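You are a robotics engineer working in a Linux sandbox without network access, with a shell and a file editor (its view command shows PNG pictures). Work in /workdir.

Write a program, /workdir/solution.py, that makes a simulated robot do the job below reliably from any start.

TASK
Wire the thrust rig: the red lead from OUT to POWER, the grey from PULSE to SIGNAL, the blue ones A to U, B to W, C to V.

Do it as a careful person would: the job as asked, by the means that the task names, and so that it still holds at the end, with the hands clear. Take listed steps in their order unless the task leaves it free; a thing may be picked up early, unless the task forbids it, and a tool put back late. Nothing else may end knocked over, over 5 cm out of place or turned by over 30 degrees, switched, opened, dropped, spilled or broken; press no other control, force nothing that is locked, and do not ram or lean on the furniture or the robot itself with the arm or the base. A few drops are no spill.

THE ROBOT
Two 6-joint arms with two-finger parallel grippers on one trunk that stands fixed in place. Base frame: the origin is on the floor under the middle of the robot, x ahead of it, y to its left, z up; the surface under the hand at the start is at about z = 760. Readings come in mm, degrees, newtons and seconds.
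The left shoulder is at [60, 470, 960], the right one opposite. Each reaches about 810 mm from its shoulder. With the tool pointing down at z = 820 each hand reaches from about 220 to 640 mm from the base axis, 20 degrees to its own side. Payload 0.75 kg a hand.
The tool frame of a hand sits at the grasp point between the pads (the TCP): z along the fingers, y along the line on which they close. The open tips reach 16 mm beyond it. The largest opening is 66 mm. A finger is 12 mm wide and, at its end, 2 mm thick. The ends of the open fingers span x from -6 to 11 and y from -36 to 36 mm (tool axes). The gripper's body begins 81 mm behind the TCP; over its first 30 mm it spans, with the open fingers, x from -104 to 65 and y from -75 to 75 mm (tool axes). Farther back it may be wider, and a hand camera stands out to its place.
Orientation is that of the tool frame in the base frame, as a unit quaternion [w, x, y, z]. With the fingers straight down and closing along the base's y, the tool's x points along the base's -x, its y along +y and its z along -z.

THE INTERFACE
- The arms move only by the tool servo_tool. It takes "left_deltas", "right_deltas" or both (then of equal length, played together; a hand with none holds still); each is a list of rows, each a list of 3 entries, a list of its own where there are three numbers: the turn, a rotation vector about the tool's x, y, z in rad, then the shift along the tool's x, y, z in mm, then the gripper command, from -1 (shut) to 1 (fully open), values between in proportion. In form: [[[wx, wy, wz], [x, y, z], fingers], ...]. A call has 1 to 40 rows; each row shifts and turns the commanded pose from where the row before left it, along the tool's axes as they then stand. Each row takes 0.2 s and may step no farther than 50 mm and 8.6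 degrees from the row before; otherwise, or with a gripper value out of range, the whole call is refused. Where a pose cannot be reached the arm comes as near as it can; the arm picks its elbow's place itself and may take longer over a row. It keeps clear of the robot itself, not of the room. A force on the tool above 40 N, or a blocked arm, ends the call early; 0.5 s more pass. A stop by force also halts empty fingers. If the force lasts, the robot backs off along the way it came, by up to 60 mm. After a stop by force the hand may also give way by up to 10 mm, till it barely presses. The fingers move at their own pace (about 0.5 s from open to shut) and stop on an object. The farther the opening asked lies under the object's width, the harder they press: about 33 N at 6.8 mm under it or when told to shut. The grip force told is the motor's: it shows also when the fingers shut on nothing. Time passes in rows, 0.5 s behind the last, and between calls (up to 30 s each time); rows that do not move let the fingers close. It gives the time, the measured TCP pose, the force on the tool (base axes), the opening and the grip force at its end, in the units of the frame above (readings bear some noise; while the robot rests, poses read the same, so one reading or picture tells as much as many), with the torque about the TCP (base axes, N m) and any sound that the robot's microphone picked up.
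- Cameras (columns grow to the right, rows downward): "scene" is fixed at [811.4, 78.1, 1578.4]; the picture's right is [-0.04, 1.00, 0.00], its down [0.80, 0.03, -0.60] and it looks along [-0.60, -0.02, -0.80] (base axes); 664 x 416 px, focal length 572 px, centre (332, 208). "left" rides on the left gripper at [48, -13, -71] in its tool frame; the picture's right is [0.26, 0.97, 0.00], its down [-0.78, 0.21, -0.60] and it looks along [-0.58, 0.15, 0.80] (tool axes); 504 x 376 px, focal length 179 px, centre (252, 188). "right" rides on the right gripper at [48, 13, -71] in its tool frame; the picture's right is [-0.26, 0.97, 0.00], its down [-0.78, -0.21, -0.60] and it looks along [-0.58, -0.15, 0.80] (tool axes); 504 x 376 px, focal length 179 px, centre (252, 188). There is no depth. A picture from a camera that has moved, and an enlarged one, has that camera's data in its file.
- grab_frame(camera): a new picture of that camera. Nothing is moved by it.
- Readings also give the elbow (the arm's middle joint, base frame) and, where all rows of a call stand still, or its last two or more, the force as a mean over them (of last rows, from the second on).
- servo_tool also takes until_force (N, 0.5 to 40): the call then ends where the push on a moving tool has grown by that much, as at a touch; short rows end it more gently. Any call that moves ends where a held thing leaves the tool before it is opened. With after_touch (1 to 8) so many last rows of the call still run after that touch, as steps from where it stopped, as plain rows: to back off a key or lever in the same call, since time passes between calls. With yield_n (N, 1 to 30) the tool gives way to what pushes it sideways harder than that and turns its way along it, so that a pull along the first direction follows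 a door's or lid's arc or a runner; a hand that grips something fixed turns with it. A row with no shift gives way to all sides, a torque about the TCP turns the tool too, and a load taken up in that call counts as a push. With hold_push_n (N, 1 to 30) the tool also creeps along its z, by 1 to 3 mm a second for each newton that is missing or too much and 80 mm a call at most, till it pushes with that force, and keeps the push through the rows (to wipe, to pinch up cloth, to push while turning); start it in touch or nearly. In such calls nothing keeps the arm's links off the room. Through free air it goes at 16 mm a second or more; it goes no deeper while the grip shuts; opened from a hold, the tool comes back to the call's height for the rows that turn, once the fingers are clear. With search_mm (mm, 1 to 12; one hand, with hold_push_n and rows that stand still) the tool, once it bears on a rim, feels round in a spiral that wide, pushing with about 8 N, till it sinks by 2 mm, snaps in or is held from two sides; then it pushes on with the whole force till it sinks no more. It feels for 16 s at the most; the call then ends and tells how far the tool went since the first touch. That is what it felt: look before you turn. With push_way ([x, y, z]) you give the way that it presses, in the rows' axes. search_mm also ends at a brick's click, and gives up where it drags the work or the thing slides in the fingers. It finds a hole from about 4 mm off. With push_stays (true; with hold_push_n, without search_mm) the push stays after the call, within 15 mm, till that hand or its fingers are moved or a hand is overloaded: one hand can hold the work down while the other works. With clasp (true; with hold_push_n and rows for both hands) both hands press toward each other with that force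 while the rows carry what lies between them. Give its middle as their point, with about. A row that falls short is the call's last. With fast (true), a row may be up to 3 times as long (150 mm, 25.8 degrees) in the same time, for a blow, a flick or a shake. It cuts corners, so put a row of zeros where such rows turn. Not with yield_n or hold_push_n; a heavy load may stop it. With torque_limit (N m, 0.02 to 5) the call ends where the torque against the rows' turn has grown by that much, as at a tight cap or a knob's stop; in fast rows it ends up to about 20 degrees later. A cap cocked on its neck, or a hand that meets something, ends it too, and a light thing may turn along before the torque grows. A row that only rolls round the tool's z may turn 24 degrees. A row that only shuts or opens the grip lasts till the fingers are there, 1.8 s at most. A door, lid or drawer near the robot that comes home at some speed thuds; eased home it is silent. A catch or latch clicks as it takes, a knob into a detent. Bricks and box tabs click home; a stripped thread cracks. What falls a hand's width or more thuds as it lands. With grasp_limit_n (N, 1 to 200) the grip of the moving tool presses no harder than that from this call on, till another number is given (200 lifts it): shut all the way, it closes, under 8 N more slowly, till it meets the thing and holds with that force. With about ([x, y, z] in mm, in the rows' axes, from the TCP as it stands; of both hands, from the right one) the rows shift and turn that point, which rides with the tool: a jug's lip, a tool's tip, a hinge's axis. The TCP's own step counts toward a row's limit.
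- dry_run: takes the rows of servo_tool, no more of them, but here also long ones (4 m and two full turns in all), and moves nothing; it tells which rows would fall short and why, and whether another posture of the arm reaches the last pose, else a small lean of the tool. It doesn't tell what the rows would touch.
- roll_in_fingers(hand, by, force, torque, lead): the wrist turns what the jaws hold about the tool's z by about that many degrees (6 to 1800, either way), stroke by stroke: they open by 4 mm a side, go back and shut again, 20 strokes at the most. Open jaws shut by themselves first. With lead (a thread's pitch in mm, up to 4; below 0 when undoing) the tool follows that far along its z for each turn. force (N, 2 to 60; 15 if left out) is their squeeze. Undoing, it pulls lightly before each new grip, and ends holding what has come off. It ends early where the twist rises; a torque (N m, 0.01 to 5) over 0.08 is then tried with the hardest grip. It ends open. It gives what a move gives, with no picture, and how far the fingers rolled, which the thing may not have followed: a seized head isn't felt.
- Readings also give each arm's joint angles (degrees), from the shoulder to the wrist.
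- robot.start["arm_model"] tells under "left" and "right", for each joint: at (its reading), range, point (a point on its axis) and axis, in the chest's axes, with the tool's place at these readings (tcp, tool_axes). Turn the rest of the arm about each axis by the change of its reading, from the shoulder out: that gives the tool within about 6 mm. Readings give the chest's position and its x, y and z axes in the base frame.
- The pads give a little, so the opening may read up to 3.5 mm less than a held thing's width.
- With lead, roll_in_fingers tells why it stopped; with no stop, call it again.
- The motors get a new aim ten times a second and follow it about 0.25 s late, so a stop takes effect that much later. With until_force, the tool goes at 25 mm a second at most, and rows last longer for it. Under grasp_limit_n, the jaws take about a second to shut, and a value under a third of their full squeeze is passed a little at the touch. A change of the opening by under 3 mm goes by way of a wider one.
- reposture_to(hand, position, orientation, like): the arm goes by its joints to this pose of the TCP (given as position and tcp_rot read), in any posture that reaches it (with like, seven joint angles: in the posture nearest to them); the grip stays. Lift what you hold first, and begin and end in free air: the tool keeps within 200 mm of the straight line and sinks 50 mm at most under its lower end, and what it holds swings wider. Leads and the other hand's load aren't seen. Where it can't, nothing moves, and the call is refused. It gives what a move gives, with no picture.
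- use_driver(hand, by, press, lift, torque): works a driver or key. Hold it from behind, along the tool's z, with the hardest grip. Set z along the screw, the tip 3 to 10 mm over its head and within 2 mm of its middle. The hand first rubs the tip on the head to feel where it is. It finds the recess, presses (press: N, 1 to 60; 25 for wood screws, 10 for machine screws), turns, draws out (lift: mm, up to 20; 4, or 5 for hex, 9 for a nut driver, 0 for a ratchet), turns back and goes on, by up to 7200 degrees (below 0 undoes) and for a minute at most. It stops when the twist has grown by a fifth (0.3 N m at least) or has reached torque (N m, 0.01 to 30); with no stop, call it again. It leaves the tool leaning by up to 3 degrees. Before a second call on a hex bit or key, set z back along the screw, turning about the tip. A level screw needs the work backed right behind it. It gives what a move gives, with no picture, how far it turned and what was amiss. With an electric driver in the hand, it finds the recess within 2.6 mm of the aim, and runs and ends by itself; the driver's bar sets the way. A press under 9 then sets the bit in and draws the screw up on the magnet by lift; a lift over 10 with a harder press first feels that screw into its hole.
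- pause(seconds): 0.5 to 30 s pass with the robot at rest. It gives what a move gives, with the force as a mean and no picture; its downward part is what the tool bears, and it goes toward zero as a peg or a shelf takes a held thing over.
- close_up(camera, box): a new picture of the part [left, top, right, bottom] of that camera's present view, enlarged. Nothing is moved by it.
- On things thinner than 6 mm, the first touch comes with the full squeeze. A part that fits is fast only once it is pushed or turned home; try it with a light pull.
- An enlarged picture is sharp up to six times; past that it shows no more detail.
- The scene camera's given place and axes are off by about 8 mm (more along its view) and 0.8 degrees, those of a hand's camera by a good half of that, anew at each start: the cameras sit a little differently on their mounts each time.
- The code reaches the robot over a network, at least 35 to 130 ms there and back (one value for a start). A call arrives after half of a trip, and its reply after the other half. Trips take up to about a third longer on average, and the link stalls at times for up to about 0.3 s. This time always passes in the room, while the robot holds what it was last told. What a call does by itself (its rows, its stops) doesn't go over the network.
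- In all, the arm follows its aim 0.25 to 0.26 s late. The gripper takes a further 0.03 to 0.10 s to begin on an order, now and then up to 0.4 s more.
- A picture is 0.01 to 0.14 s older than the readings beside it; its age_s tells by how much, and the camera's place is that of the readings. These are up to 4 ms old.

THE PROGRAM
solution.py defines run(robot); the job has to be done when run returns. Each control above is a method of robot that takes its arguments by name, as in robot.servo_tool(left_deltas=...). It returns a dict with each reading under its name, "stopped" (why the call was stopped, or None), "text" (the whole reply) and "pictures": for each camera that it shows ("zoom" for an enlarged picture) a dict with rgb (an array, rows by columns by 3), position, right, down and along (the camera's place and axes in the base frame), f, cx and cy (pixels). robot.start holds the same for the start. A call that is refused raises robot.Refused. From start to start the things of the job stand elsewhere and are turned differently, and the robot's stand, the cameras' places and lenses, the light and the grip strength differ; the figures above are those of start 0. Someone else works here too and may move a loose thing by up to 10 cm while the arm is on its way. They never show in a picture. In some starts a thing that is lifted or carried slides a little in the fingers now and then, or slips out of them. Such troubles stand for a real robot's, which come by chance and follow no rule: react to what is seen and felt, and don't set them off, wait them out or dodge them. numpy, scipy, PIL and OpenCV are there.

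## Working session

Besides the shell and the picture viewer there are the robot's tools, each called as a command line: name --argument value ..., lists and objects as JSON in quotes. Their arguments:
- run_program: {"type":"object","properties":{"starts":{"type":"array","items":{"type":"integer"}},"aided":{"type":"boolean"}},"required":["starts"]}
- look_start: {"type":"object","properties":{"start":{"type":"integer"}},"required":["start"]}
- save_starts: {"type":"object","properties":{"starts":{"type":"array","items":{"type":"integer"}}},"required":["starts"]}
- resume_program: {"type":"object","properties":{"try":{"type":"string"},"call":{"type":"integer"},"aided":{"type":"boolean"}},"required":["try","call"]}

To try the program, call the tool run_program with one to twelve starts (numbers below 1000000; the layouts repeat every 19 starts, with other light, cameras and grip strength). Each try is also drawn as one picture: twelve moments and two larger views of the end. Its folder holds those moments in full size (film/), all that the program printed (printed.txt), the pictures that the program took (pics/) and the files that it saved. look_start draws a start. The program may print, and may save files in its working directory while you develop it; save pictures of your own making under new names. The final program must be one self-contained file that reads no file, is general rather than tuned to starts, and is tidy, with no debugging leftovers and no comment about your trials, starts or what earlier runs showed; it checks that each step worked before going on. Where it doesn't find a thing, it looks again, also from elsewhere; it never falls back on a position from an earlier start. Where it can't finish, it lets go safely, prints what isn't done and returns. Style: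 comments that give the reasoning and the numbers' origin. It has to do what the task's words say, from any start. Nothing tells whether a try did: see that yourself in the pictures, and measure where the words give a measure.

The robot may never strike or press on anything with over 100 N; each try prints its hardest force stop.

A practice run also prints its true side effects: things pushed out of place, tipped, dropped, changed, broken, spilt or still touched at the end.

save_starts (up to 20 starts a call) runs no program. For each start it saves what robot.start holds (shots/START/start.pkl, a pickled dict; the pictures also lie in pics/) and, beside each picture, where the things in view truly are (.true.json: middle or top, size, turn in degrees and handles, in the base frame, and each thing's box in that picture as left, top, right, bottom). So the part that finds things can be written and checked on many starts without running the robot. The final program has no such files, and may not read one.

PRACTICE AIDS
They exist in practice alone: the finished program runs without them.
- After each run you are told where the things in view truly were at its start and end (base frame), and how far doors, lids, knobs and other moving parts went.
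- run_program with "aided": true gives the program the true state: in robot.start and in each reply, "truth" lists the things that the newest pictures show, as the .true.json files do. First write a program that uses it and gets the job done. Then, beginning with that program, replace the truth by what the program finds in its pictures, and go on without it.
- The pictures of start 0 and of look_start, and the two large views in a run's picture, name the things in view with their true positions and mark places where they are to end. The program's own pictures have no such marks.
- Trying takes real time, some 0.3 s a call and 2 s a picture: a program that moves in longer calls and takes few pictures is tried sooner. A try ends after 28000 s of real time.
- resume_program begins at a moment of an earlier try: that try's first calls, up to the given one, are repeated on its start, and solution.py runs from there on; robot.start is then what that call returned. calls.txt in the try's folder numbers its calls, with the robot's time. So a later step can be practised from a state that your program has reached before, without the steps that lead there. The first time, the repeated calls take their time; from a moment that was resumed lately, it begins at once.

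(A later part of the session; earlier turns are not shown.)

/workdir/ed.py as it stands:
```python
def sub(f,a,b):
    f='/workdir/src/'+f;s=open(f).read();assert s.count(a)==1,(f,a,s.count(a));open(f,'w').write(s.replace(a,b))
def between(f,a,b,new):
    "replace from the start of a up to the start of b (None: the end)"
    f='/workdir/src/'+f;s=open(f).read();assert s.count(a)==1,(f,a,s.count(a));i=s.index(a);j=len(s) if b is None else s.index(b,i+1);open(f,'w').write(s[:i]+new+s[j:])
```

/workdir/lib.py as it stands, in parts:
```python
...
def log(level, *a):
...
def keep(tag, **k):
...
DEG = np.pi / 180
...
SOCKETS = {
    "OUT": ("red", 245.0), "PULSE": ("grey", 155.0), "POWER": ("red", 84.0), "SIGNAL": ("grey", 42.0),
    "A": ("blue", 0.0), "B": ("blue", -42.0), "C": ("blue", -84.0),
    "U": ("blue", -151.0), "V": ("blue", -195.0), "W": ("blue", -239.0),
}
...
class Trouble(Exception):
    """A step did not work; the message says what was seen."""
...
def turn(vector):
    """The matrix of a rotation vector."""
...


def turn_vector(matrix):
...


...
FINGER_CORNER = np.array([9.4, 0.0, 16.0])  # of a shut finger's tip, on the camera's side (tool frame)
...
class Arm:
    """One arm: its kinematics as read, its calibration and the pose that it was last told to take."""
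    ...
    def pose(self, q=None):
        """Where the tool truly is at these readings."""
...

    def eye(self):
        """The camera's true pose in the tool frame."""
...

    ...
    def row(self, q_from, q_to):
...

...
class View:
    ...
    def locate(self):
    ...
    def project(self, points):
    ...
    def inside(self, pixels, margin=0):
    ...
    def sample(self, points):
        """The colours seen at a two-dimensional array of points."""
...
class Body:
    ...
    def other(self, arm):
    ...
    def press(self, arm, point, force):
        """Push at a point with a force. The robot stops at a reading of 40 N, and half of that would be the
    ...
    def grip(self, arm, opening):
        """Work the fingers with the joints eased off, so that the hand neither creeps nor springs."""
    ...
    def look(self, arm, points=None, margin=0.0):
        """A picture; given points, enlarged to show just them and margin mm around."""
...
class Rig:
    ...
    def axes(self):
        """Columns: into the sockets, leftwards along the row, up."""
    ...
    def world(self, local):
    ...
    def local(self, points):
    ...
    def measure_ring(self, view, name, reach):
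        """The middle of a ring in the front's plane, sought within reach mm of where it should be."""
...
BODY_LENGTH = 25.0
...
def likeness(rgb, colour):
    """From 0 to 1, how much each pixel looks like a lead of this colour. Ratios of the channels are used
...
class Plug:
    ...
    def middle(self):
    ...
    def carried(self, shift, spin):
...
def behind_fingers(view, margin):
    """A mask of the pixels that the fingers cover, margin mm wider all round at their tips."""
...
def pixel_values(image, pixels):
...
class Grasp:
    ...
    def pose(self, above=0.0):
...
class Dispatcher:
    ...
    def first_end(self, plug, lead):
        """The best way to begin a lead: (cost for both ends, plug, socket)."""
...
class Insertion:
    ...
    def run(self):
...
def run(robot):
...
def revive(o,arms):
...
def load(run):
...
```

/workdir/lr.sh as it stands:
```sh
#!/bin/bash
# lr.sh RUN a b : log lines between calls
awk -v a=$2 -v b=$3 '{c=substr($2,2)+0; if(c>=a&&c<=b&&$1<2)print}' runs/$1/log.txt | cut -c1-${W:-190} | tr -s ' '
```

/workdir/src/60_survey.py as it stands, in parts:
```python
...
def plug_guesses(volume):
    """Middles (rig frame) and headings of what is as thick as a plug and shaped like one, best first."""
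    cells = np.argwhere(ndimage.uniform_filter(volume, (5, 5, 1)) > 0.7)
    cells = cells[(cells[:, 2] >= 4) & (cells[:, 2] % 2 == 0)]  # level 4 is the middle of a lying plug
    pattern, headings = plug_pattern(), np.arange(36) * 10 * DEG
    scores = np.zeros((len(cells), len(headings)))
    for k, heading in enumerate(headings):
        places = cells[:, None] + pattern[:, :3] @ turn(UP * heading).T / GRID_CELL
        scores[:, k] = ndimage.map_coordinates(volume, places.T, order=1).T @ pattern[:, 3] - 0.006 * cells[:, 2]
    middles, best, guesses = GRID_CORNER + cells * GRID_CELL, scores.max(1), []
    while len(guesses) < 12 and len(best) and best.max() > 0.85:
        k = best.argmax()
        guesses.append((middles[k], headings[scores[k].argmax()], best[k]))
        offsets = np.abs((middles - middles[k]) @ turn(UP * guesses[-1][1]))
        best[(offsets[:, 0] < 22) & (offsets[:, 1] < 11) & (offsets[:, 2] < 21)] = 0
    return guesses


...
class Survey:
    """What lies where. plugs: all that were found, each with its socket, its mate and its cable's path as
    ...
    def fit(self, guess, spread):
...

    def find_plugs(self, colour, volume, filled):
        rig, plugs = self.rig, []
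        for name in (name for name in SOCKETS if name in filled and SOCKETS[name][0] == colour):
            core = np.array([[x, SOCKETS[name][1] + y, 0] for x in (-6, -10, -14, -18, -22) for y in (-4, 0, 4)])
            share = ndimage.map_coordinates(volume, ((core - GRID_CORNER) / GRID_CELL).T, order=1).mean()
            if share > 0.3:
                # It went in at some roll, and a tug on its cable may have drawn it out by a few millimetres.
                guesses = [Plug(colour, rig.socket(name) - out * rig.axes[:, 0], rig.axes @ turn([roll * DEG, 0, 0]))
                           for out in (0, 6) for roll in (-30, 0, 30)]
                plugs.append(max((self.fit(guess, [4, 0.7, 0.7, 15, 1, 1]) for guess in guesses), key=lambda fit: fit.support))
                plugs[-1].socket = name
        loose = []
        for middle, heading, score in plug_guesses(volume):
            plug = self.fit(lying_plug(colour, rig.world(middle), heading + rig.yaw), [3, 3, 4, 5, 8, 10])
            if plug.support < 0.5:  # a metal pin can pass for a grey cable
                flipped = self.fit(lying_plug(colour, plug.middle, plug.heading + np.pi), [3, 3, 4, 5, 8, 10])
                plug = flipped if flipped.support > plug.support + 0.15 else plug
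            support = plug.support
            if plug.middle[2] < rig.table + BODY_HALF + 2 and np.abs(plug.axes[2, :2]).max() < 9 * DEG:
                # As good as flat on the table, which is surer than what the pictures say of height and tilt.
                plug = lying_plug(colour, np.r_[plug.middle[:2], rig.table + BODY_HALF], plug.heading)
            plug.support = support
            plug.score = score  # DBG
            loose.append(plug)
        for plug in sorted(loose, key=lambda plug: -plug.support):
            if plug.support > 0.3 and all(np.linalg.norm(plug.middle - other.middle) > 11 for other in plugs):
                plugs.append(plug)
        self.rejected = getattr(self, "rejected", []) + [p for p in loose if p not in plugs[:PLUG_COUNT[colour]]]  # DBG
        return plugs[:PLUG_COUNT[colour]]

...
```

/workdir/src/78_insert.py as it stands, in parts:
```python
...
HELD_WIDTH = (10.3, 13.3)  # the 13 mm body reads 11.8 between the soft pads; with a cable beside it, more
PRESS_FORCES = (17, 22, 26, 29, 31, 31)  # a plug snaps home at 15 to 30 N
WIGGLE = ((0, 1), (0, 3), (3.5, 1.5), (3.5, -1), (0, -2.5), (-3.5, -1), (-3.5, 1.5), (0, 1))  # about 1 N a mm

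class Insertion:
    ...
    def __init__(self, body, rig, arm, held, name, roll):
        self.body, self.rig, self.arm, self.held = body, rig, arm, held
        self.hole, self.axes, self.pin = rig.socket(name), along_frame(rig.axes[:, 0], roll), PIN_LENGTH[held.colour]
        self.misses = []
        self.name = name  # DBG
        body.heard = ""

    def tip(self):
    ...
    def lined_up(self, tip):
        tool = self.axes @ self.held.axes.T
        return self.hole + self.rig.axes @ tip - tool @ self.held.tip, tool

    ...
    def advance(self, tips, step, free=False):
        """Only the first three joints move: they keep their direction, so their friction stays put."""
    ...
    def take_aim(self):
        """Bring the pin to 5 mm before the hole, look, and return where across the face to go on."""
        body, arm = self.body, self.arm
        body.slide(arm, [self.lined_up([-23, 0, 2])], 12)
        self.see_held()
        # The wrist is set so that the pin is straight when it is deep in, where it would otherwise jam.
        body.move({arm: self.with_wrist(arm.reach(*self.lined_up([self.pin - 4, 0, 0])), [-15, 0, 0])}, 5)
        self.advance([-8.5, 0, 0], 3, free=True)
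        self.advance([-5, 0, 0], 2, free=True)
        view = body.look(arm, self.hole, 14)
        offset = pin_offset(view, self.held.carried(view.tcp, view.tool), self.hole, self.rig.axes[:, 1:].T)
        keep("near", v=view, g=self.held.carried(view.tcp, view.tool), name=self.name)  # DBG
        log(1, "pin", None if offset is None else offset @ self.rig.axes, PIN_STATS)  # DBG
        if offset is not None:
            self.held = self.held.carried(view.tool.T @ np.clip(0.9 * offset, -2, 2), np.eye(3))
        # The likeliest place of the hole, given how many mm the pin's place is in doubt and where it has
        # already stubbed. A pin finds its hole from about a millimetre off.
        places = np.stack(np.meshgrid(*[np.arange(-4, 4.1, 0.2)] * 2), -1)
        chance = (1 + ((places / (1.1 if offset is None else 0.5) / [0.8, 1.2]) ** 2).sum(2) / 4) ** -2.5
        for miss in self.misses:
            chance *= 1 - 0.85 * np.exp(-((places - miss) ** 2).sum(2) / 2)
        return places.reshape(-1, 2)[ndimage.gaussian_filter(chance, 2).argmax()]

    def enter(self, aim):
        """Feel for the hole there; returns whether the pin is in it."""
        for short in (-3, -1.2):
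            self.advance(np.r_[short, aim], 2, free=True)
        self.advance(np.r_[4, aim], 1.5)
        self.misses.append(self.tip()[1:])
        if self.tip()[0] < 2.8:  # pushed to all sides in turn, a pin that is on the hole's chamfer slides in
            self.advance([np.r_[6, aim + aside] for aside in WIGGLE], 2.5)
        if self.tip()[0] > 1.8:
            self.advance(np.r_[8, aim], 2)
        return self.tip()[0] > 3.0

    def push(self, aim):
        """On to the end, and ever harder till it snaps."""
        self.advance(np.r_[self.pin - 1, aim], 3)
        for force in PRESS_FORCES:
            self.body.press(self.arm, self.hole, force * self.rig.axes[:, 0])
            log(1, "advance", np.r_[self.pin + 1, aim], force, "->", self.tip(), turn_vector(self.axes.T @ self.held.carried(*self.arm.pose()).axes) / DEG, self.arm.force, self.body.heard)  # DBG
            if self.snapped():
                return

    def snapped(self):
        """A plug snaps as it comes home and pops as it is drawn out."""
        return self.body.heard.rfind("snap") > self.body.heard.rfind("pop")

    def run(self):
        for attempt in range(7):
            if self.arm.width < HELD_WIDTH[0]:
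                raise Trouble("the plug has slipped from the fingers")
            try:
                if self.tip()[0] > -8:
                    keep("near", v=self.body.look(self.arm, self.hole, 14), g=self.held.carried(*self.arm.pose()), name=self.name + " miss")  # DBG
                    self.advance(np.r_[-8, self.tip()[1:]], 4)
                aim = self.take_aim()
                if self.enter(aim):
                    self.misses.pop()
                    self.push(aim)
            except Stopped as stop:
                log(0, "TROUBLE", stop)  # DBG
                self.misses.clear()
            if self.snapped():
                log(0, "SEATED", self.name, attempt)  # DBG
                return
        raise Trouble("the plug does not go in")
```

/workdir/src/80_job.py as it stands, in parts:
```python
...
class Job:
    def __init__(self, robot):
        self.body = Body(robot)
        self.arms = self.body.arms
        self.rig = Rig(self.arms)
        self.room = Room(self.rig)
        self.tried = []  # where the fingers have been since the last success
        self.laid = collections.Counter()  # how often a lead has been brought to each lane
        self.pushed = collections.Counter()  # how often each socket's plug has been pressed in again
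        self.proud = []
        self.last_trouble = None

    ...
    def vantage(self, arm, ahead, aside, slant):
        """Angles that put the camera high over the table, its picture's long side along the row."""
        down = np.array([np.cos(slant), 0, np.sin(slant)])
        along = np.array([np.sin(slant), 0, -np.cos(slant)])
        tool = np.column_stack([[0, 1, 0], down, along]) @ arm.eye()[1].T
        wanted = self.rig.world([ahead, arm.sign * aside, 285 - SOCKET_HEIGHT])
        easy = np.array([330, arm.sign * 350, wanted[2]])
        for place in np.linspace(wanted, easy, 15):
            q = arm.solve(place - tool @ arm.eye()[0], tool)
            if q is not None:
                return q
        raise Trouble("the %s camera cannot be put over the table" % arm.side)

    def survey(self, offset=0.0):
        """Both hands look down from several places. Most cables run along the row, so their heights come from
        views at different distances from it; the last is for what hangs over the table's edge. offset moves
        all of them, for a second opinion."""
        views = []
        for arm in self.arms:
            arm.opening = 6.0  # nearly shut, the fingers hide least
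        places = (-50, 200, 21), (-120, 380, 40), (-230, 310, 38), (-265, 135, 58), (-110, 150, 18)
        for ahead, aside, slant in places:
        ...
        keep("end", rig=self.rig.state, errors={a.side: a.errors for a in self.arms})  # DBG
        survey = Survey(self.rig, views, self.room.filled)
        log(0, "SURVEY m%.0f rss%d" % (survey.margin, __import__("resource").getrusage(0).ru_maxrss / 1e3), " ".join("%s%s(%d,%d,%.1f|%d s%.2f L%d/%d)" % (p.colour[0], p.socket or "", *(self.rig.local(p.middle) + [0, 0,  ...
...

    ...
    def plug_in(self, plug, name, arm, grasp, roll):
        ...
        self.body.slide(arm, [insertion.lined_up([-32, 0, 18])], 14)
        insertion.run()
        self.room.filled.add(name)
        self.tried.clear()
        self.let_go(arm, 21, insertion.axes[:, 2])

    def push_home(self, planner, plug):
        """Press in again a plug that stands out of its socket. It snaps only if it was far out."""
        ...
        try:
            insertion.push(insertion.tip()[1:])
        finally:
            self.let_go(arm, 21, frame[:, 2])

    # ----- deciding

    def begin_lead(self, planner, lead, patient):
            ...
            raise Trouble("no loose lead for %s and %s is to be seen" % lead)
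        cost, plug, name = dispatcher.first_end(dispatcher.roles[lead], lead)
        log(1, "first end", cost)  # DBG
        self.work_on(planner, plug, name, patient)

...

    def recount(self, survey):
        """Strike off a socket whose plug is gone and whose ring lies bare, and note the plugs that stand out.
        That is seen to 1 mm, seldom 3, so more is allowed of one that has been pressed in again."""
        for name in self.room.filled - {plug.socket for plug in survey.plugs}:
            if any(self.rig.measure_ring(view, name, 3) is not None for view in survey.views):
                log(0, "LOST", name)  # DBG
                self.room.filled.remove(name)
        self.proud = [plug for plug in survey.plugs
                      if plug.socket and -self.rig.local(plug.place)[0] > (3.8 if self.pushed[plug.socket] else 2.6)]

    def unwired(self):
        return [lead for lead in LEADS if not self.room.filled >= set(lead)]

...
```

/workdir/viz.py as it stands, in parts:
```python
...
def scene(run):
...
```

```bash
cd /workdir && cat > /tmp/pres.py <<'E'
import sys
sys.path.insert(0,'/workdir')
from viz import *
from multiprocessing import Pool
def one(run):
    K,arms,rig=scene(run);out=[];dk=[]
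    for s in K['survey'][::2]:
        V=s['views']
        for v in V:v.locate()
        dark={a:np.max([v.rgb.max(2) for v in V if v.arm is a],0)<70 for a in arms.values()}
        M={v:behind_fingers(v,2.0)|dark[v.arm] for v in V}
        dk.append([(dark[v.arm]&~behind_fingers(v,2.0)).mean() for v in V[:2]])
        for name,(colour,y0) in SOCKETS.items():
            core=rig.world([[x,y0+y,0] for x in(-10,-14,-18,-22) for y in(-3,0,3)])
            seen=np.concatenate([likeness(v.sample([core]),colour)[0][v.inside(v.project(core))&~(pixel_values(M[v],v.project(core))>0)] for v in V])
            f=name in s['filled']
            out.append((name,f,seen.mean(),len(seen),any(rig.measure_ring(v,name,3) is not None for v in V)))
    F=[o for o in out if o[1]];E=[o for o in out if not o[1]]
    return '%s dark %s filled min %s empty max %s | fewest %d | ring seen: empty %d/%d filled %d  unseen %s'%(run[-2:],np.max(dk,0).round(3),'%s %.2f'%min(F,key=lambda o:o[2])[:3:2],'%s %.2f'%max(E,key=lambda o:o[2])[:3:2],min(o[3] for o in out),sum(o[4] for o in E),len(E),sum(o[4] for o in F),dict(collections.Counter(o[0] for o in E if not o[4])))
with Pool(2) as p:print('\n'.join(p.map(one,sorted(r[:-9] for r in glob.glob('runs/02[13]*/keep.pkl')),1)))
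E
python3 /tmp/pres.py
```

```text
49 dark [0. 0.] filled min SIGNAL 0.73 empty max SIGNAL 0.14 | fewest 24 | ring seen: empty 62/62 filled 0  unseen {}
50 dark [0. 0.] filled min OUT 1.00 empty max U 0.12 | fewest 24 | ring seen: empty 52/52 filled 0  unseen {}
51 dark [0. 0.] filled min SIGNAL 0.99 empty max SIGNAL 0.10 | fewest 24 | ring seen: empty 87/87 filled 0  unseen {}
52 dark [0. 0.] filled min PULSE 0.99 empty max SIGNAL 0.18 | fewest 12 | ring seen: empty 94/97 filled 0  unseen {'OUT': 3}
53 dark [0. 0.] filled min POWER 0.99 empty max W 0.06 | fewest 39 | ring seen: empty 70/70 filled 0  unseen {}
55 dark [0. 0.] filled min SIGNAL 0.90 empty max PULSE 0.07 | fewest 42 | ring seen: empty 51/51 filled 0  unseen {}
56 dark [0. 0.] filled min SIGNAL 0.01 empty max SIGNAL 0.06 | fewest 24 | ring seen: empty 59/59 filled 1  unseen {}
57 dark [0. 0.] filled min U 0.22 empty max PULSE 0.21 | fewest 24 | ring seen: empty 56/56 filled 1  unseen {}
58 dark [0. 0.] filled min SIGNAL 0.04 empty max SIGNAL 0.10 | fewest 24 | ring seen: empty 55/55 filled 1  unseen {}
59 dark [0. 0.] filled min SIGNAL 0.99 empty max PULSE 0.13 | fewest 45 | ring seen: empty 58/58 filled 3  unseen {}
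60 dark [0. 0.] filled min PULSE 0.06 empty max SIGNAL 0.09 | fewest 40 | ring seen: empty 56/56 filled 1  unseen {}
61 dark [0. 0.] filled min SIGNAL 0.98 empty max SIGNAL 0.12 | fewest 37 | ring seen: empty 57/57 filled 0  unseen {}
62 dark [0. 0.] filled min SIGNAL 0.95 empty max SIGNAL 0.12 | fewest 36 | ring seen: empty 62/62 filled 0  unseen {}
63 dark [0. 0.] filled min SIGNAL 0.94 empty max A 1.00 | fewest 27 | ring seen: empty 66/68 filled 0  unseen {'A': 2}
64 dark [0. 0.] filled min SIGNAL 0.98 empty max POWER 0.15 | fewest 24 | ring seen: empty 56/56 filled 1  unseen {}
65 dark [0. 0.] filled min SIGNAL 0.94 empty max POWER 0.12 | fewest 24 | ring seen: empty 50/50 filled 0  unseen {}
66 dark [0. 0.] filled min SIGNAL 0.92 empty max POWER 0.14 | fewest 24 | ring seen: empty 60/60 filled 0  unseen {}
67 dark [0. 0.] filled min SIGNAL 0.79 empty max SIGNAL 0.11 | fewest 39 | ring seen: empty 56/56 filled 0  unseen {}
68 dark [0. 0.] filled min SIGNAL 0.86 empty max U 0.85 | fewest 32 | ring seen: empty 70/70 filled 0  unseen {}
69 dark [0. 0.] filled min OUT 1.00 empty max SIGNAL 0.23 | fewest 12 | ring seen: empty 64/64 filled 0  unseen {}
70 dark [0. 0.] filled min SIGNAL 0.94 empty max B 0.12 | fewest 42 | ring seen: empty 64/64 filled 0  unseen {}
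71 dark [0. 0.] filled min SIGNAL 0.97 empty max PULSE 0.09 | fewest 24 | ring seen: empty 80/83 filled 0  unseen {'OUT': 3}
72 dark [0. 0.] filled min PULSE 0.95 empty max W 0.06 | fewest 45 | ring seen: empty 59/59 filled 0  unseen {}
```

```bash
cd /workdir && cat > /tmp/mk.py <<'E'
import sys
sys.path.insert(0,'/workdir')
from viz import *
rows=[]
for run in sorted(r[:-9] for r in glob.glob('runs/02[13]*/keep.pkl')):
    K=pickle.load(open(run+'/keep.pkl','rb'));arms={s:Arm(K['start'],s) for s in('left','right')}
    for v in revive(K['survey'][0]['views'][:2],arms):
        m=behind_fingers(v,2.0);im=v.rgb[...,::-1].copy();im[m,1]=np.minimum(255,im[m,1].astype(int)+90)
        im=np.ascontiguousarray(im[::-2,::-2]);cv2.putText(im,'%s %s %s'%(run[-2:],v.arm.side,K['end'][-1]['errors'][v.arm.side][18:21].round()),(4,180),0,.6,(0,0,255),2)
        rows.append((m.mean(),im))
rows.sort(key=lambda r:-r[0]);print([round(r[0],2) for r in rows])
ims=[r[1] for r in rows[:6]]
cv2.imwrite('v/m.png',np.vstack([np.hstack(ims[k:k+2]) for k in range(0,6,2)]))
E
python3 /tmp/mk.py | sed 's/np.float64//g'
```

```text
[(0.22), (0.15), (0.15), (0.15), (0.13), (0.11), (0.11), (0.1), (0.1), (0.1), (0.09), (0.09), (0.08), (0.08), (0.08), (0.07), (0.07), (0.07), (0.07), (0.07), (0.07), (0.06), (0.06), (0.06), (0.06), (0.06), (0.06), (0.06), (0.05), (0.05), (0.05), (0.05), (0.05), (0.05), (0.04), (0.04), (0.04), (0.04), (0.04), (0.04), (0.03), (0.03), (0.03), (0.03), (0.03), (0.02)]
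```

View /workdir/v/m.png

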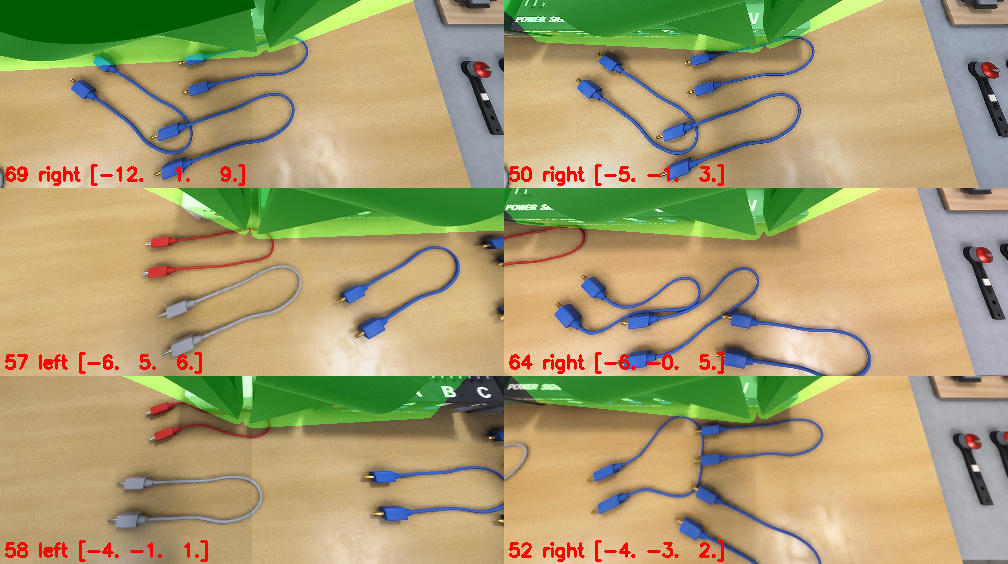

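```bash
cd /workdir && cat > /tmp/mk2.py <<'E'
import sys
sys.path.insert(0,'/workdir')
from viz import *
rows=[]
for run in sorted(r[:-9] for r in glob.glob('runs/02[13]*/keep.pkl')):
    K=pickle.load(open(run+'/keep.pkl','rb'));arms={s:Arm(K['start'],s) for s in('left','right')}
    for v in revive(K['survey'][0]['views'][:2],arms):
        arm=v.arm;arm.errors=K['end'][-1]['errors'][arm.side]
        m=behind_fingers(v,2.0);place,axes=arm.eye()
        l=(FINGER_CORNER-place)@axes;l2=(np.array([29,0,-50])-place)@axes
        rows.append((m.mean()*100,np.degrees(np.arctan(m.any(1).sum()/v.f)),np.degrees(np.arctan2(-l[1],l[2])),np.degrees(np.arctan2(-l2[1],l2[2]))))
rows.sort();print(np.array(rows)[::-1][[0,1,2,3,4,6,9,12,16,20,24,30,36,42,45]].round(1).T)
E
python3 /tmp/mk2.py
```

```text
[[ 22.   15.5  15.3  15.   13.4  10.7   9.7   8.1   7.3   6.6   6.2   5.3   4.    3.1   2.4]
 [ 21.6  16.3  15.9  16.2  16.2  15.1  14.4  13.9  13.6  13.2  12.9  12.9  11.5  10.6   9.7]
 [ 15.3  14.2  13.7  14.   14.1  13.   12.3  11.8  11.6  11.1  10.7  10.7   9.5   8.5   7.5]
 [ -8.   -6.8  -9.6  -8.8  -4.3 -11.7  -9.1 -18.3 -13.1 -13.9 -26.1 -16.2  -9.3 -15.6 -19. ]]
```

```bash
cd /workdir && cat > /tmp/e1.py <<'E'
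from ed import *
sub('80_job.py','''        """Angles that put the camera high over the table, its picture's long side along the row."""
        down =''','''        """Angles that put the camera high over the table, its picture's long side along the row. The fingers
        mostly hide 11 degrees of the half that is used; where they hide more, it looks that much farther out."""
        _, below, ahead_of_lens = (FINGER_CORNER - arm.eye()[0]) @ arm.eye()[1]
        slant += 1.5 * max(0, np.arctan2(-below, ahead_of_lens) - 11 * DEG)
        down =''')
between('60_survey.py','''    def find_plugs(self''','''                # It went in at some roll''','''    def holds_plug(self, name):
        """Whether the space before a socket has its plug's colour: over 0.7 of it if so, else under 0.25."""
        colour, along = SOCKETS[name]
        core = self.rig.world([[x, along + y, 0] for x in (-10, -14, -18, -22) for y in (-3, 0, 3)])
        seen = np.concatenate([likeness(view.sample([core])[0], colour)[view.inside(view.project(core)) & ~self.hidden(view, core)]
                               for view in self.views])
        return seen.sum() >= 0.45 * len(seen)

    def find_plugs(self, colour, volume, filled):
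        rig, plugs = self.rig, []
        for name in SOCKETS:
            if name in filled and SOCKETS[name][0] == colour and self.holds_plug(name):
''')
sub('60_survey.py','''        for plug in sorted(loose, key=lambda plug: -plug.support):
            if plug.support > 0.3 and all(np.linalg.norm(plug.middle - other.middle) > 11 for other in plugs):
                plugs.append(plug)''','''        # A plug that few views see leaves phantoms in the air along their rays, so what lies low counts more.
        for plug in sorted(loose, key=lambda plug: plug.middle[2] / 100 - plug.support):
            apart = all(np.linalg.norm(plug.middle - other.middle) > (21 if other.socket else 11) for other in plugs)
            if plug.support > 0.3 and apart:
                plugs.append(plug)''')

sub('78_insert.py','''PRESS_FORCES = (17, 22, 26, 29, 31, 31)  # a plug snaps home at 15 to 30 N
''','''PRESS_FORCES = ((17, 22, 26), (20, 25, 29), (24, 28, 31))  # a straight pin snaps home at 15 to 22 N
NOSE_UP = 1.8 * DEG  # the wrist lifts a plug's tail by about that as it pushes, so the tail starts low
''')
sub('78_insert.py','''        self.misses = []
''','''        self.misses, self.nose_up = [], NOSE_UP
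        self.nose_up = np.random.choice([1.0, 2.0, 3.0]) * DEG; log(1, "nose", self.nose_up / DEG)  # DBG
''')
sub('78_insert.py','''        tool = self.axes @ self.held.axes.T
''','''        tool = self.axes @ turn([0, -self.nose_up, 0]) @ self.held.axes.T
''')
sub('78_insert.py','''            self.held = self.held.carried(view.tool.T @ np.clip(0.9 * offset, -2, 2), np.eye(3))
''','''            self.held = self.held.carried(view.tool.T @ np.clip(0.9 * offset, -2, 2), np.eye(3))
            self.nose_up = NOSE_UP - offset @ self.axes[:, 2] / (BODY_LENGTH + self.pin)  # for a further attempt
''')
sub('78_insert.py','''        self.advance(np.r_[4, aim], 1.5)
        self.misses.append(self.tip()[1:])
''','''        before = self.tip()
        self.advance(np.r_[4, aim], 1.5)
        self.misses.append(0.7 * before[1:] + 0.3 * self.tip()[1:])  # a stubbed pin skids less than the hand
''')
between('78_insert.py','''    def push(self, aim):''','''    def snapped(self):''','''    def push(self, aim):
        """On to the end, and ever harder till it snaps. A pin that is levered in its bore jams; once it is
        deep enough to stay by itself, letting go for a moment takes that strain out."""
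        with contextlib.suppress(Stopped):
            self.advance(np.r_[self.pin - 1, aim], 3)
        for forces in PRESS_FORCES:
            with contextlib.suppress(Stopped):
                for force in forces:
                    self.body.press(self.arm, self.hole, force * self.rig.axes[:, 0])
                    log(1, "advance", np.r_[self.pin + 1, aim], force, "->", self.tip(), turn_vector(self.axes.T @ self.held.carried(*self.arm.pose()).axes) / DEG, self.arm.force, self.body.heard)  # DBG
                    if self.snapped():
                        break
            if self.snapped() or self.tip()[0] < 6.5 or forces is PRESS_FORCES[-1]:
                return
            log(0, "REGRIP", self.name)  # DBG
            for opening in (17, 0):
                self.body.grip(self.arm, opening)
            self.check_grip()

    def check_grip(self):
        if self.arm.width < HELD_WIDTH[0]:
            raise Trouble("the plug has slipped from the fingers")

''')
sub('78_insert.py','''            if self.arm.width < HELD_WIDTH[0]:
                raise Trouble("the plug has slipped from the fingers")
            try:''','''            self.check_grip()
            try:''')
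E
PYTHONPATH=. python3 /tmp/e1.py && python3 build.py dbg && V=1 python3 sv.py y=100,-400 023_start69 570 595 646 746 807 882 918 945 | sed 's/rOUT.*gSIGNAL[^ ]*//'; cat chk.py; sed -n '/def run/,$p' src/78_insert.py
```

```text
570 m146  bA(-11,0)0.84/L314/24 bU(-12,-151)0.62/L314/24 b(-35,-291)0.71/L309/28 b(-158,-278)0.63/L311/27 b(-101,-275)0.53/L311/27 b(-89,-304)0.49/L309/28 REJ r(-12,245,36)0.71 r(-11,85,36)0.38 g(-12,155,36)0.65 g(-10,41,30)0.54 g(-10,239,71)0.18 b(-13,3,38)0.86 b(-14,8,44)0.84
595 m147  bA(-11,0)0.77/L314/27 bU(-12,-150)0.00/L314/27 b(-157,-278)0.68/L311/27 b(-35,-291)0.60/L309/29 b(-100,-276)0.59/L311/27 b(-89,-305)0.52/L309/29 REJ r(-12,245,36)0.67 r(-11,85,35)0.38 g(-12,155,36)0.56 g(-11,42,34)0.40 g(-15,239,69)0.17 g(-9,267,73)0.15 g(-14,32,24)0.17 b(-12,4,38)0.80 b(-14,9,44)0.61
646 m139  bA(-12,0)0.81/L315/19 bB(-12,-41)0.80/L314/31 bU(-12,-151)0.71/L315/19 b(-89,-304)0.56/L309/32 b(-74,-227)0.53/L314/31 b(-35,-291)0.51/L309/32 REJ r(-12,245,35)0.70 r(-12,86,36)0.39 g(-12,155,35)0.55 g(-14,41,31)0.42 b(-13,4,39)0.82 b(-12,-43,32)0.74 b(-13,-38,38)0.79 b(-26,11,46)0.17
746 m291  bA(-11,0)0.78/L315/31 bB(-12,-41)0.81/L308/21 bU(-12,-150)0.00/L315/31 bW(-19,-238)0.07/L308/21 b(-35,-291)0.61/L309/28 b(-89,-305)0.50/L309/28 REJ r(-11,245,36)0.68 r(-11,85,35)0.42 g(-14,155,35)0.46 g(-12,42,35)0.38 g(-15,238,68)0.17 g(-9,267,75)0.22 g(-14,31,23)0.23 b(-12,-4,29)0.69 b(-12,-41,35)0.81 b(-14,-31,44)0.86 b(-14,10,45)0.88
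807 m296  bA(-12,0)0.78/L304/26 bB(-12,-41)0.83/L310/17 bU(-23,-150)0.17/L304/26 bW(-15,-238)0.03/L310/17 b(-59,-339)0.66/L311/23 b(-99,-315)0.56/L311/23 REJ r(-12,245,36)0.68 r(-11,85,35)0.39 g(-12,155,35)0.58 g(-11,42,35)0.38 g(-15,239,68)0.14 g(-9,267,75)0.22 g(-14,31,23)0.20 b(-12,-4,29)0.73 b(-12,-41,35)0.79 b(-14,-32,43)0.81 b(-14,8,44)0.60
882 m135  bA(-11,1)0.79/L315/26 bB(-11,-40)0.82/L307/23 bC(-12,-83)0.86/L314/29 bU(-12,-150)0.00/L315/26 bW(-19,-238)0.13/L307/23 b(-78,-276)0.55/L314/29 REJ r(-12,245,36)0.67 r(-11,85,35)0.43 g(-12,155,35)0.59 g(-11,42,34)0.38 g(-15,239,68)0.15 g(-9,268,73)0.14 g(-14,32,24)0.18 b(-11,-7,26)0.86 b(-12,-41,34)0.75 b(-12,-83,34)0.85 b(-13,7,42)0.72 b(-13,-32,42)0.90 b(-13,-79,38)0.86 b(-15,-70,45)0.87
918 m133  bA(-13,0)0.77/L313/49 bB(-11,-41)0.82/L314/54 bC(-12,-83)0.82/L315/38 bU(-12,-150)0.00/L313/49 bW(-12,-238)0.00/L314/54 b(-78,-277)0.57/L315/38 REJ r(-12,245,36)0.62 r(-10,84,34)0.48 g(-12,155,35)0.62 g(-12,39,30)0.42 g(-14,52,46)0.32 g(-12,238,61)0.28 g(-8,269,68)0.28 g(-25,254,78)0.31 b(-11,-5,28)0.75 b(-10,-50,27)0.92 b(-13,-34,41)0.82 b(-12,-83,34)0.83 b(-15,12,46)0.82 b(-15,-28,46)0.78 b(-14,-74,41)0.79 b(-16,-66,47)0.68
945 m129  bA(-11,1)0.75/L316/23 bB(-12,-41)0.78/L315/23 bC(-12,-83)0.88/L314/29 bU(-12,-151)0.70/L316/23 bW(-12,-239)0.52/L315/23 b(-78,-276)0.53/L314/29 REJ r(-12,245,35)0.74 r(-11,86,36)0.40 g(-12,155,35)0.61 g(-10,41,30)0.58 g(-10,239,71)0.21 b(-13,5,40)0.76 b(-11,-45,30)0.84 b(-12,-83,35)0.87 b(-13,-34,42)0.78 b(-22,-72,45)0.22 b(-14,12,48)0.83
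import ast,builtins,symtable,re
src=open('/workdir/solution.py').read();t=ast.parse(src)
top=symtable.symtable(src,'s','exec');g={s.get_name() for s in top.get_symbols() if s.is_assigned() or s.is_imported() or s.is_namespace()}
def walk(tb):
    for s in tb.get_symbols():
        if s.is_global() and s.is_referenced() and s.get_name() not in g and not hasattr(builtins,s.get_name()):print('undefined',s.get_name(),tb.get_name())
    for c in tb.get_children():walk(c)
walk(top)
for c in [n for n in t.body if isinstance(n,ast.ClassDef)]:
    have={n.name for n in c.body if isinstance(n,ast.FunctionDef)}|{n.attr for n in ast.walk(c) if isinstance(n,ast.Attribute) and isinstance(n.ctx,ast.Store)}|{'SPREAD','GUESS'}
    use={n.attr for n in ast.walk(c) if isinstance(n,ast.Attribute) and isinstance(n.value,ast.Name) and n.value.id=='self'}
    if use-have:print(c.name,use-have)
names=g|{n.name for n in ast.walk(t) if isinstance(n,ast.FunctionDef)}
print('unused',[n for n in names if len(re.findall(r'\b'+re.escape(n)+r'\b',src))<2])
for f in ast.walk(t):
    if isinstance(f,ast.FunctionDef):
        N=[n for n in ast.walk(f) if isinstance(n,ast.Name)]
        u=({n.id for n in N if isinstance(n.ctx,ast.Store)}|{a.arg for a in f.args.args})-{n.id for n in N if isinstance(n.ctx,ast.Load)}-{'_','self'}
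        if u:print('unused local',f.name,u)
print('lines',src.count('\n'),'longest',max(map(len,src.splitlines())))
    def run(self):
        for attempt in range(7):
            self.check_grip()
            try:
                if self.tip()[0] > -8:
                    keep("near", v=self.body.look(self.arm, self.hole, 14), g=self.held.carried(*self.arm.pose()), name=self.name + " miss")  # DBG
                    self.advance(np.r_[-8, self.tip()[1:]], 4)
                aim = self.take_aim()
                if self.enter(aim):
                    self.misses.pop()
                    self.push(aim)
            except Stopped as stop:
                log(0, "TROUBLE", stop)  # DBG
                self.misses.clear()
            if self.snapped():
                log(0, "SEATED", self.name, attempt)  # DBG
                return
        raise Trouble("the plug does not go in")
```

```bash
cd /workdir && cat > /tmp/e2.py <<'E'
from ed import *
sub('60_survey.py','''                plugs.append(max((self.fit(guess, [4, 0.7, 0.7, 15, 1, 1]) for guess in guesses), key=lambda fit: fit.support))
''','''                best = max((self.fit(guess, [4, 0.7, 0.7, 15, 1, 1]) for guess in guesses), key=lambda fit: fit.support)
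                plugs.append(best if best.support > 0.3 else guesses[0])
''')
sub('60_survey.py','for roll in (-30, 0, 30)]','for roll in (0, -30, 30)]')
between('78_insert.py','''    def run(self):''',None,'''    def run(self):
        """Up to seven tries to find the hole and two to get through it; after that a new grasp does better."""
        entries = 0
        for _ in range(7):
            self.check_grip()
            try:
                if self.tip()[0] > -8:
                    keep("near", v=self.body.look(self.arm, self.hole, 14), g=self.held.carried(*self.arm.pose()), name=self.name + " miss")  # DBG
                    self.advance(np.r_[-8, self.tip()[1:]], 4)
                aim = self.take_aim()
                if self.enter(aim):
                    entries += 1
                    self.misses.pop()
                    self.push(aim)
            except Stopped:
                log(0, "TROUBLE stopped in row 0 (x hand): the force on the tool passed")  # DBG
                self.misses.clear()
            if self.snapped():
                log(0, "SEATED", self.name, _)  # DBG
                return
            if entries == 2:
                break
        raise Trouble("the plug does not go in")
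''')
sub('80_job.py','''        insertion.run()
        self.room.filled.add(name)
''','''        self.room.filled.add(name)
        self.unheard.add(name)
        insertion.run()
        self.unheard.remove(name)
''')
sub('80_job.py','''        self.proud = []
''','''        self.unheard = set()  # sockets in which a plug may have stuck without a snap
        self.proud = []  # plugs that are in, but not home
''')
sub('80_job.py','''            insertion.push(insertion.tip()[1:])
        finally:
''','''            insertion.push(insertion.tip()[1:])
            if insertion.snapped():
                self.unheard.discard(name)
        finally:
''')
between('80_job.py','''    def recount(self''','''    def unwired(''','''    def recount(self, survey):
        """Strike off a socket whose plug is gone, and note the plugs that stand out. That is seen to 1 mm,
        seldom 3, so more is allowed of one that has been pressed in again."""
        seated = {plug.socket: plug for plug in survey.plugs if plug.socket}
        for name in self.room.filled - set(seated):
            if name in self.unheard or any(self.rig.measure_ring(view, name, 3) is not None for view in survey.views):
                log(0, "LOST", name)  # DBG
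                self.room.filled.remove(name)
        self.proud = [plug for name, plug in seated.items()
                      if name in self.unheard or -self.rig.local(plug.place)[0] > (3.8 if self.pushed[name] else 2.6)]

''')
E
PYTHONPATH=. python3 /tmp/e2.py && python3 build.py final && python3 chk.py && python3 build.py dbg; ./lr.sh 023_start62 628 650 | grep -v SURVEY;  ./lr.sh 023_start70 503 522 | grep -v SURVEY; ./lr.sh 023_start63 1030 1082 | grep -v SURVEY
```

```text
unused []
unused local find_plugs {'score'}
unused local begin_lead {'cost'}
lines 2165 longest 131
0 [630 867s] PUSH U -2.63 right 7
1 [632 883s] hover [ 0.19 -0.38 1.31] 37.37 [5.17 5.98] 0.83
1 [634 885s] hover [ 0.28 -0.24 1.03] 37.09 [7.46 5.73] 0.82
1 [635 886s] down [-1.93 -0.12 -1.01]
0 [637 888s] width 11.90
1 [638 890s] advance [11.5 -0.03 5.32] 0 -> [ 9.8 -0. 5.29] [ 0.46 -7.14 0.53] [-1.7 -0.2 -8. ] 
1 [639 892s] advance [13.5 -0.03 5.32] 17 -> [11.4 -0.05 5.64] [ 0.47 -7.38 0.92] [-15.2 2.8 -2.9] 
1 [640 894s] advance [13.5 -0.03 5.32] 22 -> [11.69 0.2 5.49] [ 0.48 -7.39 1.23] [-30.1 -4.2 -1.8] 
1 [641 896s] advance [13.5 -0.03 5.32] 26 -> [11.82 0.34 5.48] [ 0.5 -7.35 1.32] [-33.8 -4.5 -1.4] 
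1 [642 898s] advance [13.5 -0.03 5.32] 29 -> [11.81 0.4 5.47] [ 0.51 -7.31 1.44] [-32.1 -0.1 0.2] 
1 [643 900s] advance [13.5 -0.03 5.32] 31 -> [11.93 0.58 5.33] [ 0.51 -7.27 1.55] [-34.5 -0.1 -0.1] 
1 [644 903s] REPLY stopped in row 9 (right hand): the force on the tool passed its limit at 40 N (the readings are from after the stop); the commanded pose is now the measured one {'stopped 
0 [648 908s] TROUBLE a move ended early: stopped in row 9 (right hand): the force on the tool passed its limit at 40 N (the readings are from after the stop); the commanded pose is now the m
0 [504 665s] PUSH PULSE -2.72 left 0
1 [506 679s] hover [0.06 0.65 1.59] 37.97 [3.65 1.74] 0.82
1 [508 680s] hover [-0.54 0.63 2.17] 38.55 [5.55 2.32] 0.83
1 [509 682s] down [-0.71 -0.45 0.01]
0 [511 685s] width 12.00
1 [512 686s] advance [13.5 -0.82 6.17] 0 -> [11.2 -0.58 6.01] [-0.04 -5.25 -0.63] [-10.2 13. 6.7] 
1 [513 688s] advance [15.5 -0.82 6.17] 17 -> [12.31 0.26 6.17] [ 0.02 -5.33 -0.76] [-15.8 -2.8 -1. ] 
1 [514 689s] advance [15.5 -0.82 6.17] 22 -> [12.55 0.45 6.11] [-0.13 -5.4 -0.45] [-21.9 -2.2 0.8] 
1 [515 691s] advance [15.5 -0.82 6.17] 26 -> [12.53 0.42 6.08] [-0.15 -5.35 -0.47] [-31.4 2.4 -0.3] 
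1 [516 694s] advance [15.5 -0.82 6.17] 29 -> [12.53 0.57 6.08] [-0.17 -5.34 -0.37] [-27.2 -5.8 1.5] 
1 [517 696s] advance [15.5 -0.82 6.17] 31 -> [12.66 0.53 6.12] [-0.26 -5.43 -0.28] [-34.3 0.9 0.6] 
1 [518 698s] advance [15.5 -0.82 6.17] 31 -> [12.59 0.54 6.07] [-0.24 -5.56 -0.3 ] [-30.6 -4.3 0.4] 
1 [1030 1451s] advance [13.5 0. 0. ] 26 -> [11.92 -0.01 -0.66] [0.62 0.38 1.45] [-23.2 4.9 -2.6] 
1 [1031 1454s] advance [13.5 0. 0. ] 29 -> [12.02 0.15 -0.77] [0.76 0.37 1.18] [-34.5 -4.9 -3.5] 
1 [1032 1457s] advance [13.5 0. 0. ] 31 -> [12.13 0.21 -0.79] [0.89 0.37 0.92] [-22.1 11.2 0.7] 
1 [1033 1459s] advance [13.5 0. 0. ] 31 -> [12.47 0.31 -0.83] [1.04 0.22 0.82] [-17.5 16.1 5.8] 
1 [1035 1462s] REPLY stopped in row 7 (right hand): the force on the tool passed its limit at 40 N (the readings are from after the stop); the commanded pose is now the measured one {'heard'
0 [1036 1462s] TROUBLE a move ended early: stopped in row 7 (right hand): the force on the tool passed its limit at 40 N (the readings are from after the stop); the commanded pose is now the
0 [1036 1462s] SEATED C 1
0 [1064 1481s] PUSH C -3.65 right 14
1 [1066 1496s] hover [ 0.7 -0.98 2.04] 37.68 [ 4.53 14.77] 0.79
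1 [1068 1498s] hover [ 1. -0.7 1.39] 37.02 [ 7.5 14.97] 0.79
1 [1069 1500s] down [-1.98 -0.71 -0.27]
0 [1071 1502s] width 12.10
1 [1072 1503s] advance [11.5 -2.22 4.94] 0 -> [ 9.64 -1.97 5.45] [-0.39 -7.37 -1.95] [-3.4 -4.5 -8.4] 
1 [1073 1505s] advance [13.5 -2.22 4.94] 17 -> [12.08 -1.51 5.93] [-0.12 -7.69 -1.22] [-6.3 13.8 0.9] 
1 [1074 1507s] advance [13.5 -2.22 4.94] 22 -> [12.22 -1.35 5.83] [-0.46 -7.76 -0.4 ] [-21.8 3.3 -0.9] 
1 [1075 1510s] advance [13.5 -2.22 4.94] 26 -> [12.32 -1.18 5.82] [-0.7 -7.79 0.25] [-23.1 4.7 -1.4] 
1 [1076 1512s] advance [13.5 -2.22 4.94] 29 -> [12.43 -1. 5.91] [-0.89 -7.88 0.7 ] [-20.6 11. 0.1] 
1 [1077 1515s] advance [13.5 -2.22 4.94] 31 -> [12.53 -0.69 5.84] [-1.11 -7.98 1.37] [-24.8 8.6 0.6] 
1 [1078 1517s] advance [13.5 -2.22 4.94] 31 -> [12.53 -0.56 5.93] [-1.42 -8.04 2. ] [-31. 2.1 -0.3] 
```

```bash
cd /workdir && cat > /tmp/e3.py <<'E'
from ed import *
sub('80_job.py','''        self.room.filled.add(name)
        self.unheard.add(name)
        insertion.run()
        self.unheard.remove(name)
''','''        self.unheard.add(name)
        insertion.run()
        self.unheard.remove(name)
        self.room.filled.add(name)
''')
sub('80_job.py','Survey(self.rig, views, self.room.filled)','Survey(self.rig, views, self.room.filled | self.unheard)')
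sub('80_job.py','''            if name in self.unheard or any(''','''            if any(''')
sub('80_job.py','''                self.room.filled.remove(name)
        self.proud =''','''                self.room.filled.remove(name)
        self.room.filled |= set(seated)
        self.unheard &= set(seated)
        self.proud =''')
sub('80_job.py','insertion.push(insertion.tip()[1:])','insertion.push(insertion.tip()[1:], PRESS_FORCES[:self.pushed[name]])')
sub('78_insert.py','def push(self, aim):','def push(self, aim, rounds=PRESS_FORCES):')
sub('78_insert.py','for forces in PRESS_FORCES:','for forces in rounds:')
sub('78_insert.py','forces is PRESS_FORCES[-1]','forces is rounds[-1]')
sub('60_survey.py','for middle, heading, score in','for middle, heading in')
sub('60_survey.py','''            plug.score = score  # DBG
''','')
sub('60_survey.py','headings[scores[k].argmax()], best[k]))','headings[scores[k].argmax()]))')
sub('80_job.py','''        cost, plug, name = dispatcher.first_end(dispatcher.roles[lead], lead)
        log(1, "first end", cost)  # DBG''','''        _, plug, name = dispatcher.first_end(dispatcher.roles[lead], lead)
        log(1, "first end", _)  # DBG''')
E
PYTHONPATH=. python3 /tmp/e3.py && python3 build.py final && python3 chk.py && python3 build.py dbg; cp -r src bak/src_024; cat > /tmp/cmp.py <<'E'
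import sys,re
sys.path.insert(0,'/workdir')
from viz import *
from multiprocessing import Pool
def one(run):
    K,arms,rig=scene(run);out=[]
    L={int(l.split()[1][1:]):l for l in open(run+'/log.txt') if 'SURVEY' in l}
    for s in K['survey'][::3]:
        for v in s['views']:v.locate()
        S=Survey(rig,s['views'],set(s['filled']))
        old=np.array([[float(x) for x in m] for m in re.findall(r'\((-?\d+),(-?\d+),',L[s['call']])]);new=rig.local([p.middle for p in S.plugs])[:,:2]
        d=np.linalg.norm(old[:,None]-new,axis=2)
        if d.min(0).max()>4 or d.min(1).max()>4:out.append('%s %d lost %s new %s'%(run[-2:],s['call'],old[d.min(1)>4],new[d.min(0)>4].round()))
    return out
with Pool(2) as p:print('\n'.join(sum(p.map(one,sorted(r[:-9] for r in glob.glob('runs/023*/keep.pkl')),1),[])))
E
time python3 /tmp/cmp.py
```

```text
unused []
lines 2167 longest 131
69 595 lost [[-14.   9.]] new [[ -13. -151.]]
69 721 lost [] new [[ -13. -239.]]
69 807 lost [[-14. -33.]
 [-14.   8.]] new [[ -13. -151.]
 [ -12. -239.]]
69 918 lost [[-10. -50.]
 [-15. -28.]
 [-15.  12.]] new [[ -13. -151.]
 [ -12. -239.]
 [ -78. -277.]]
real	6m11.685s
user	12m3.940s
sys	0m7.595s
```

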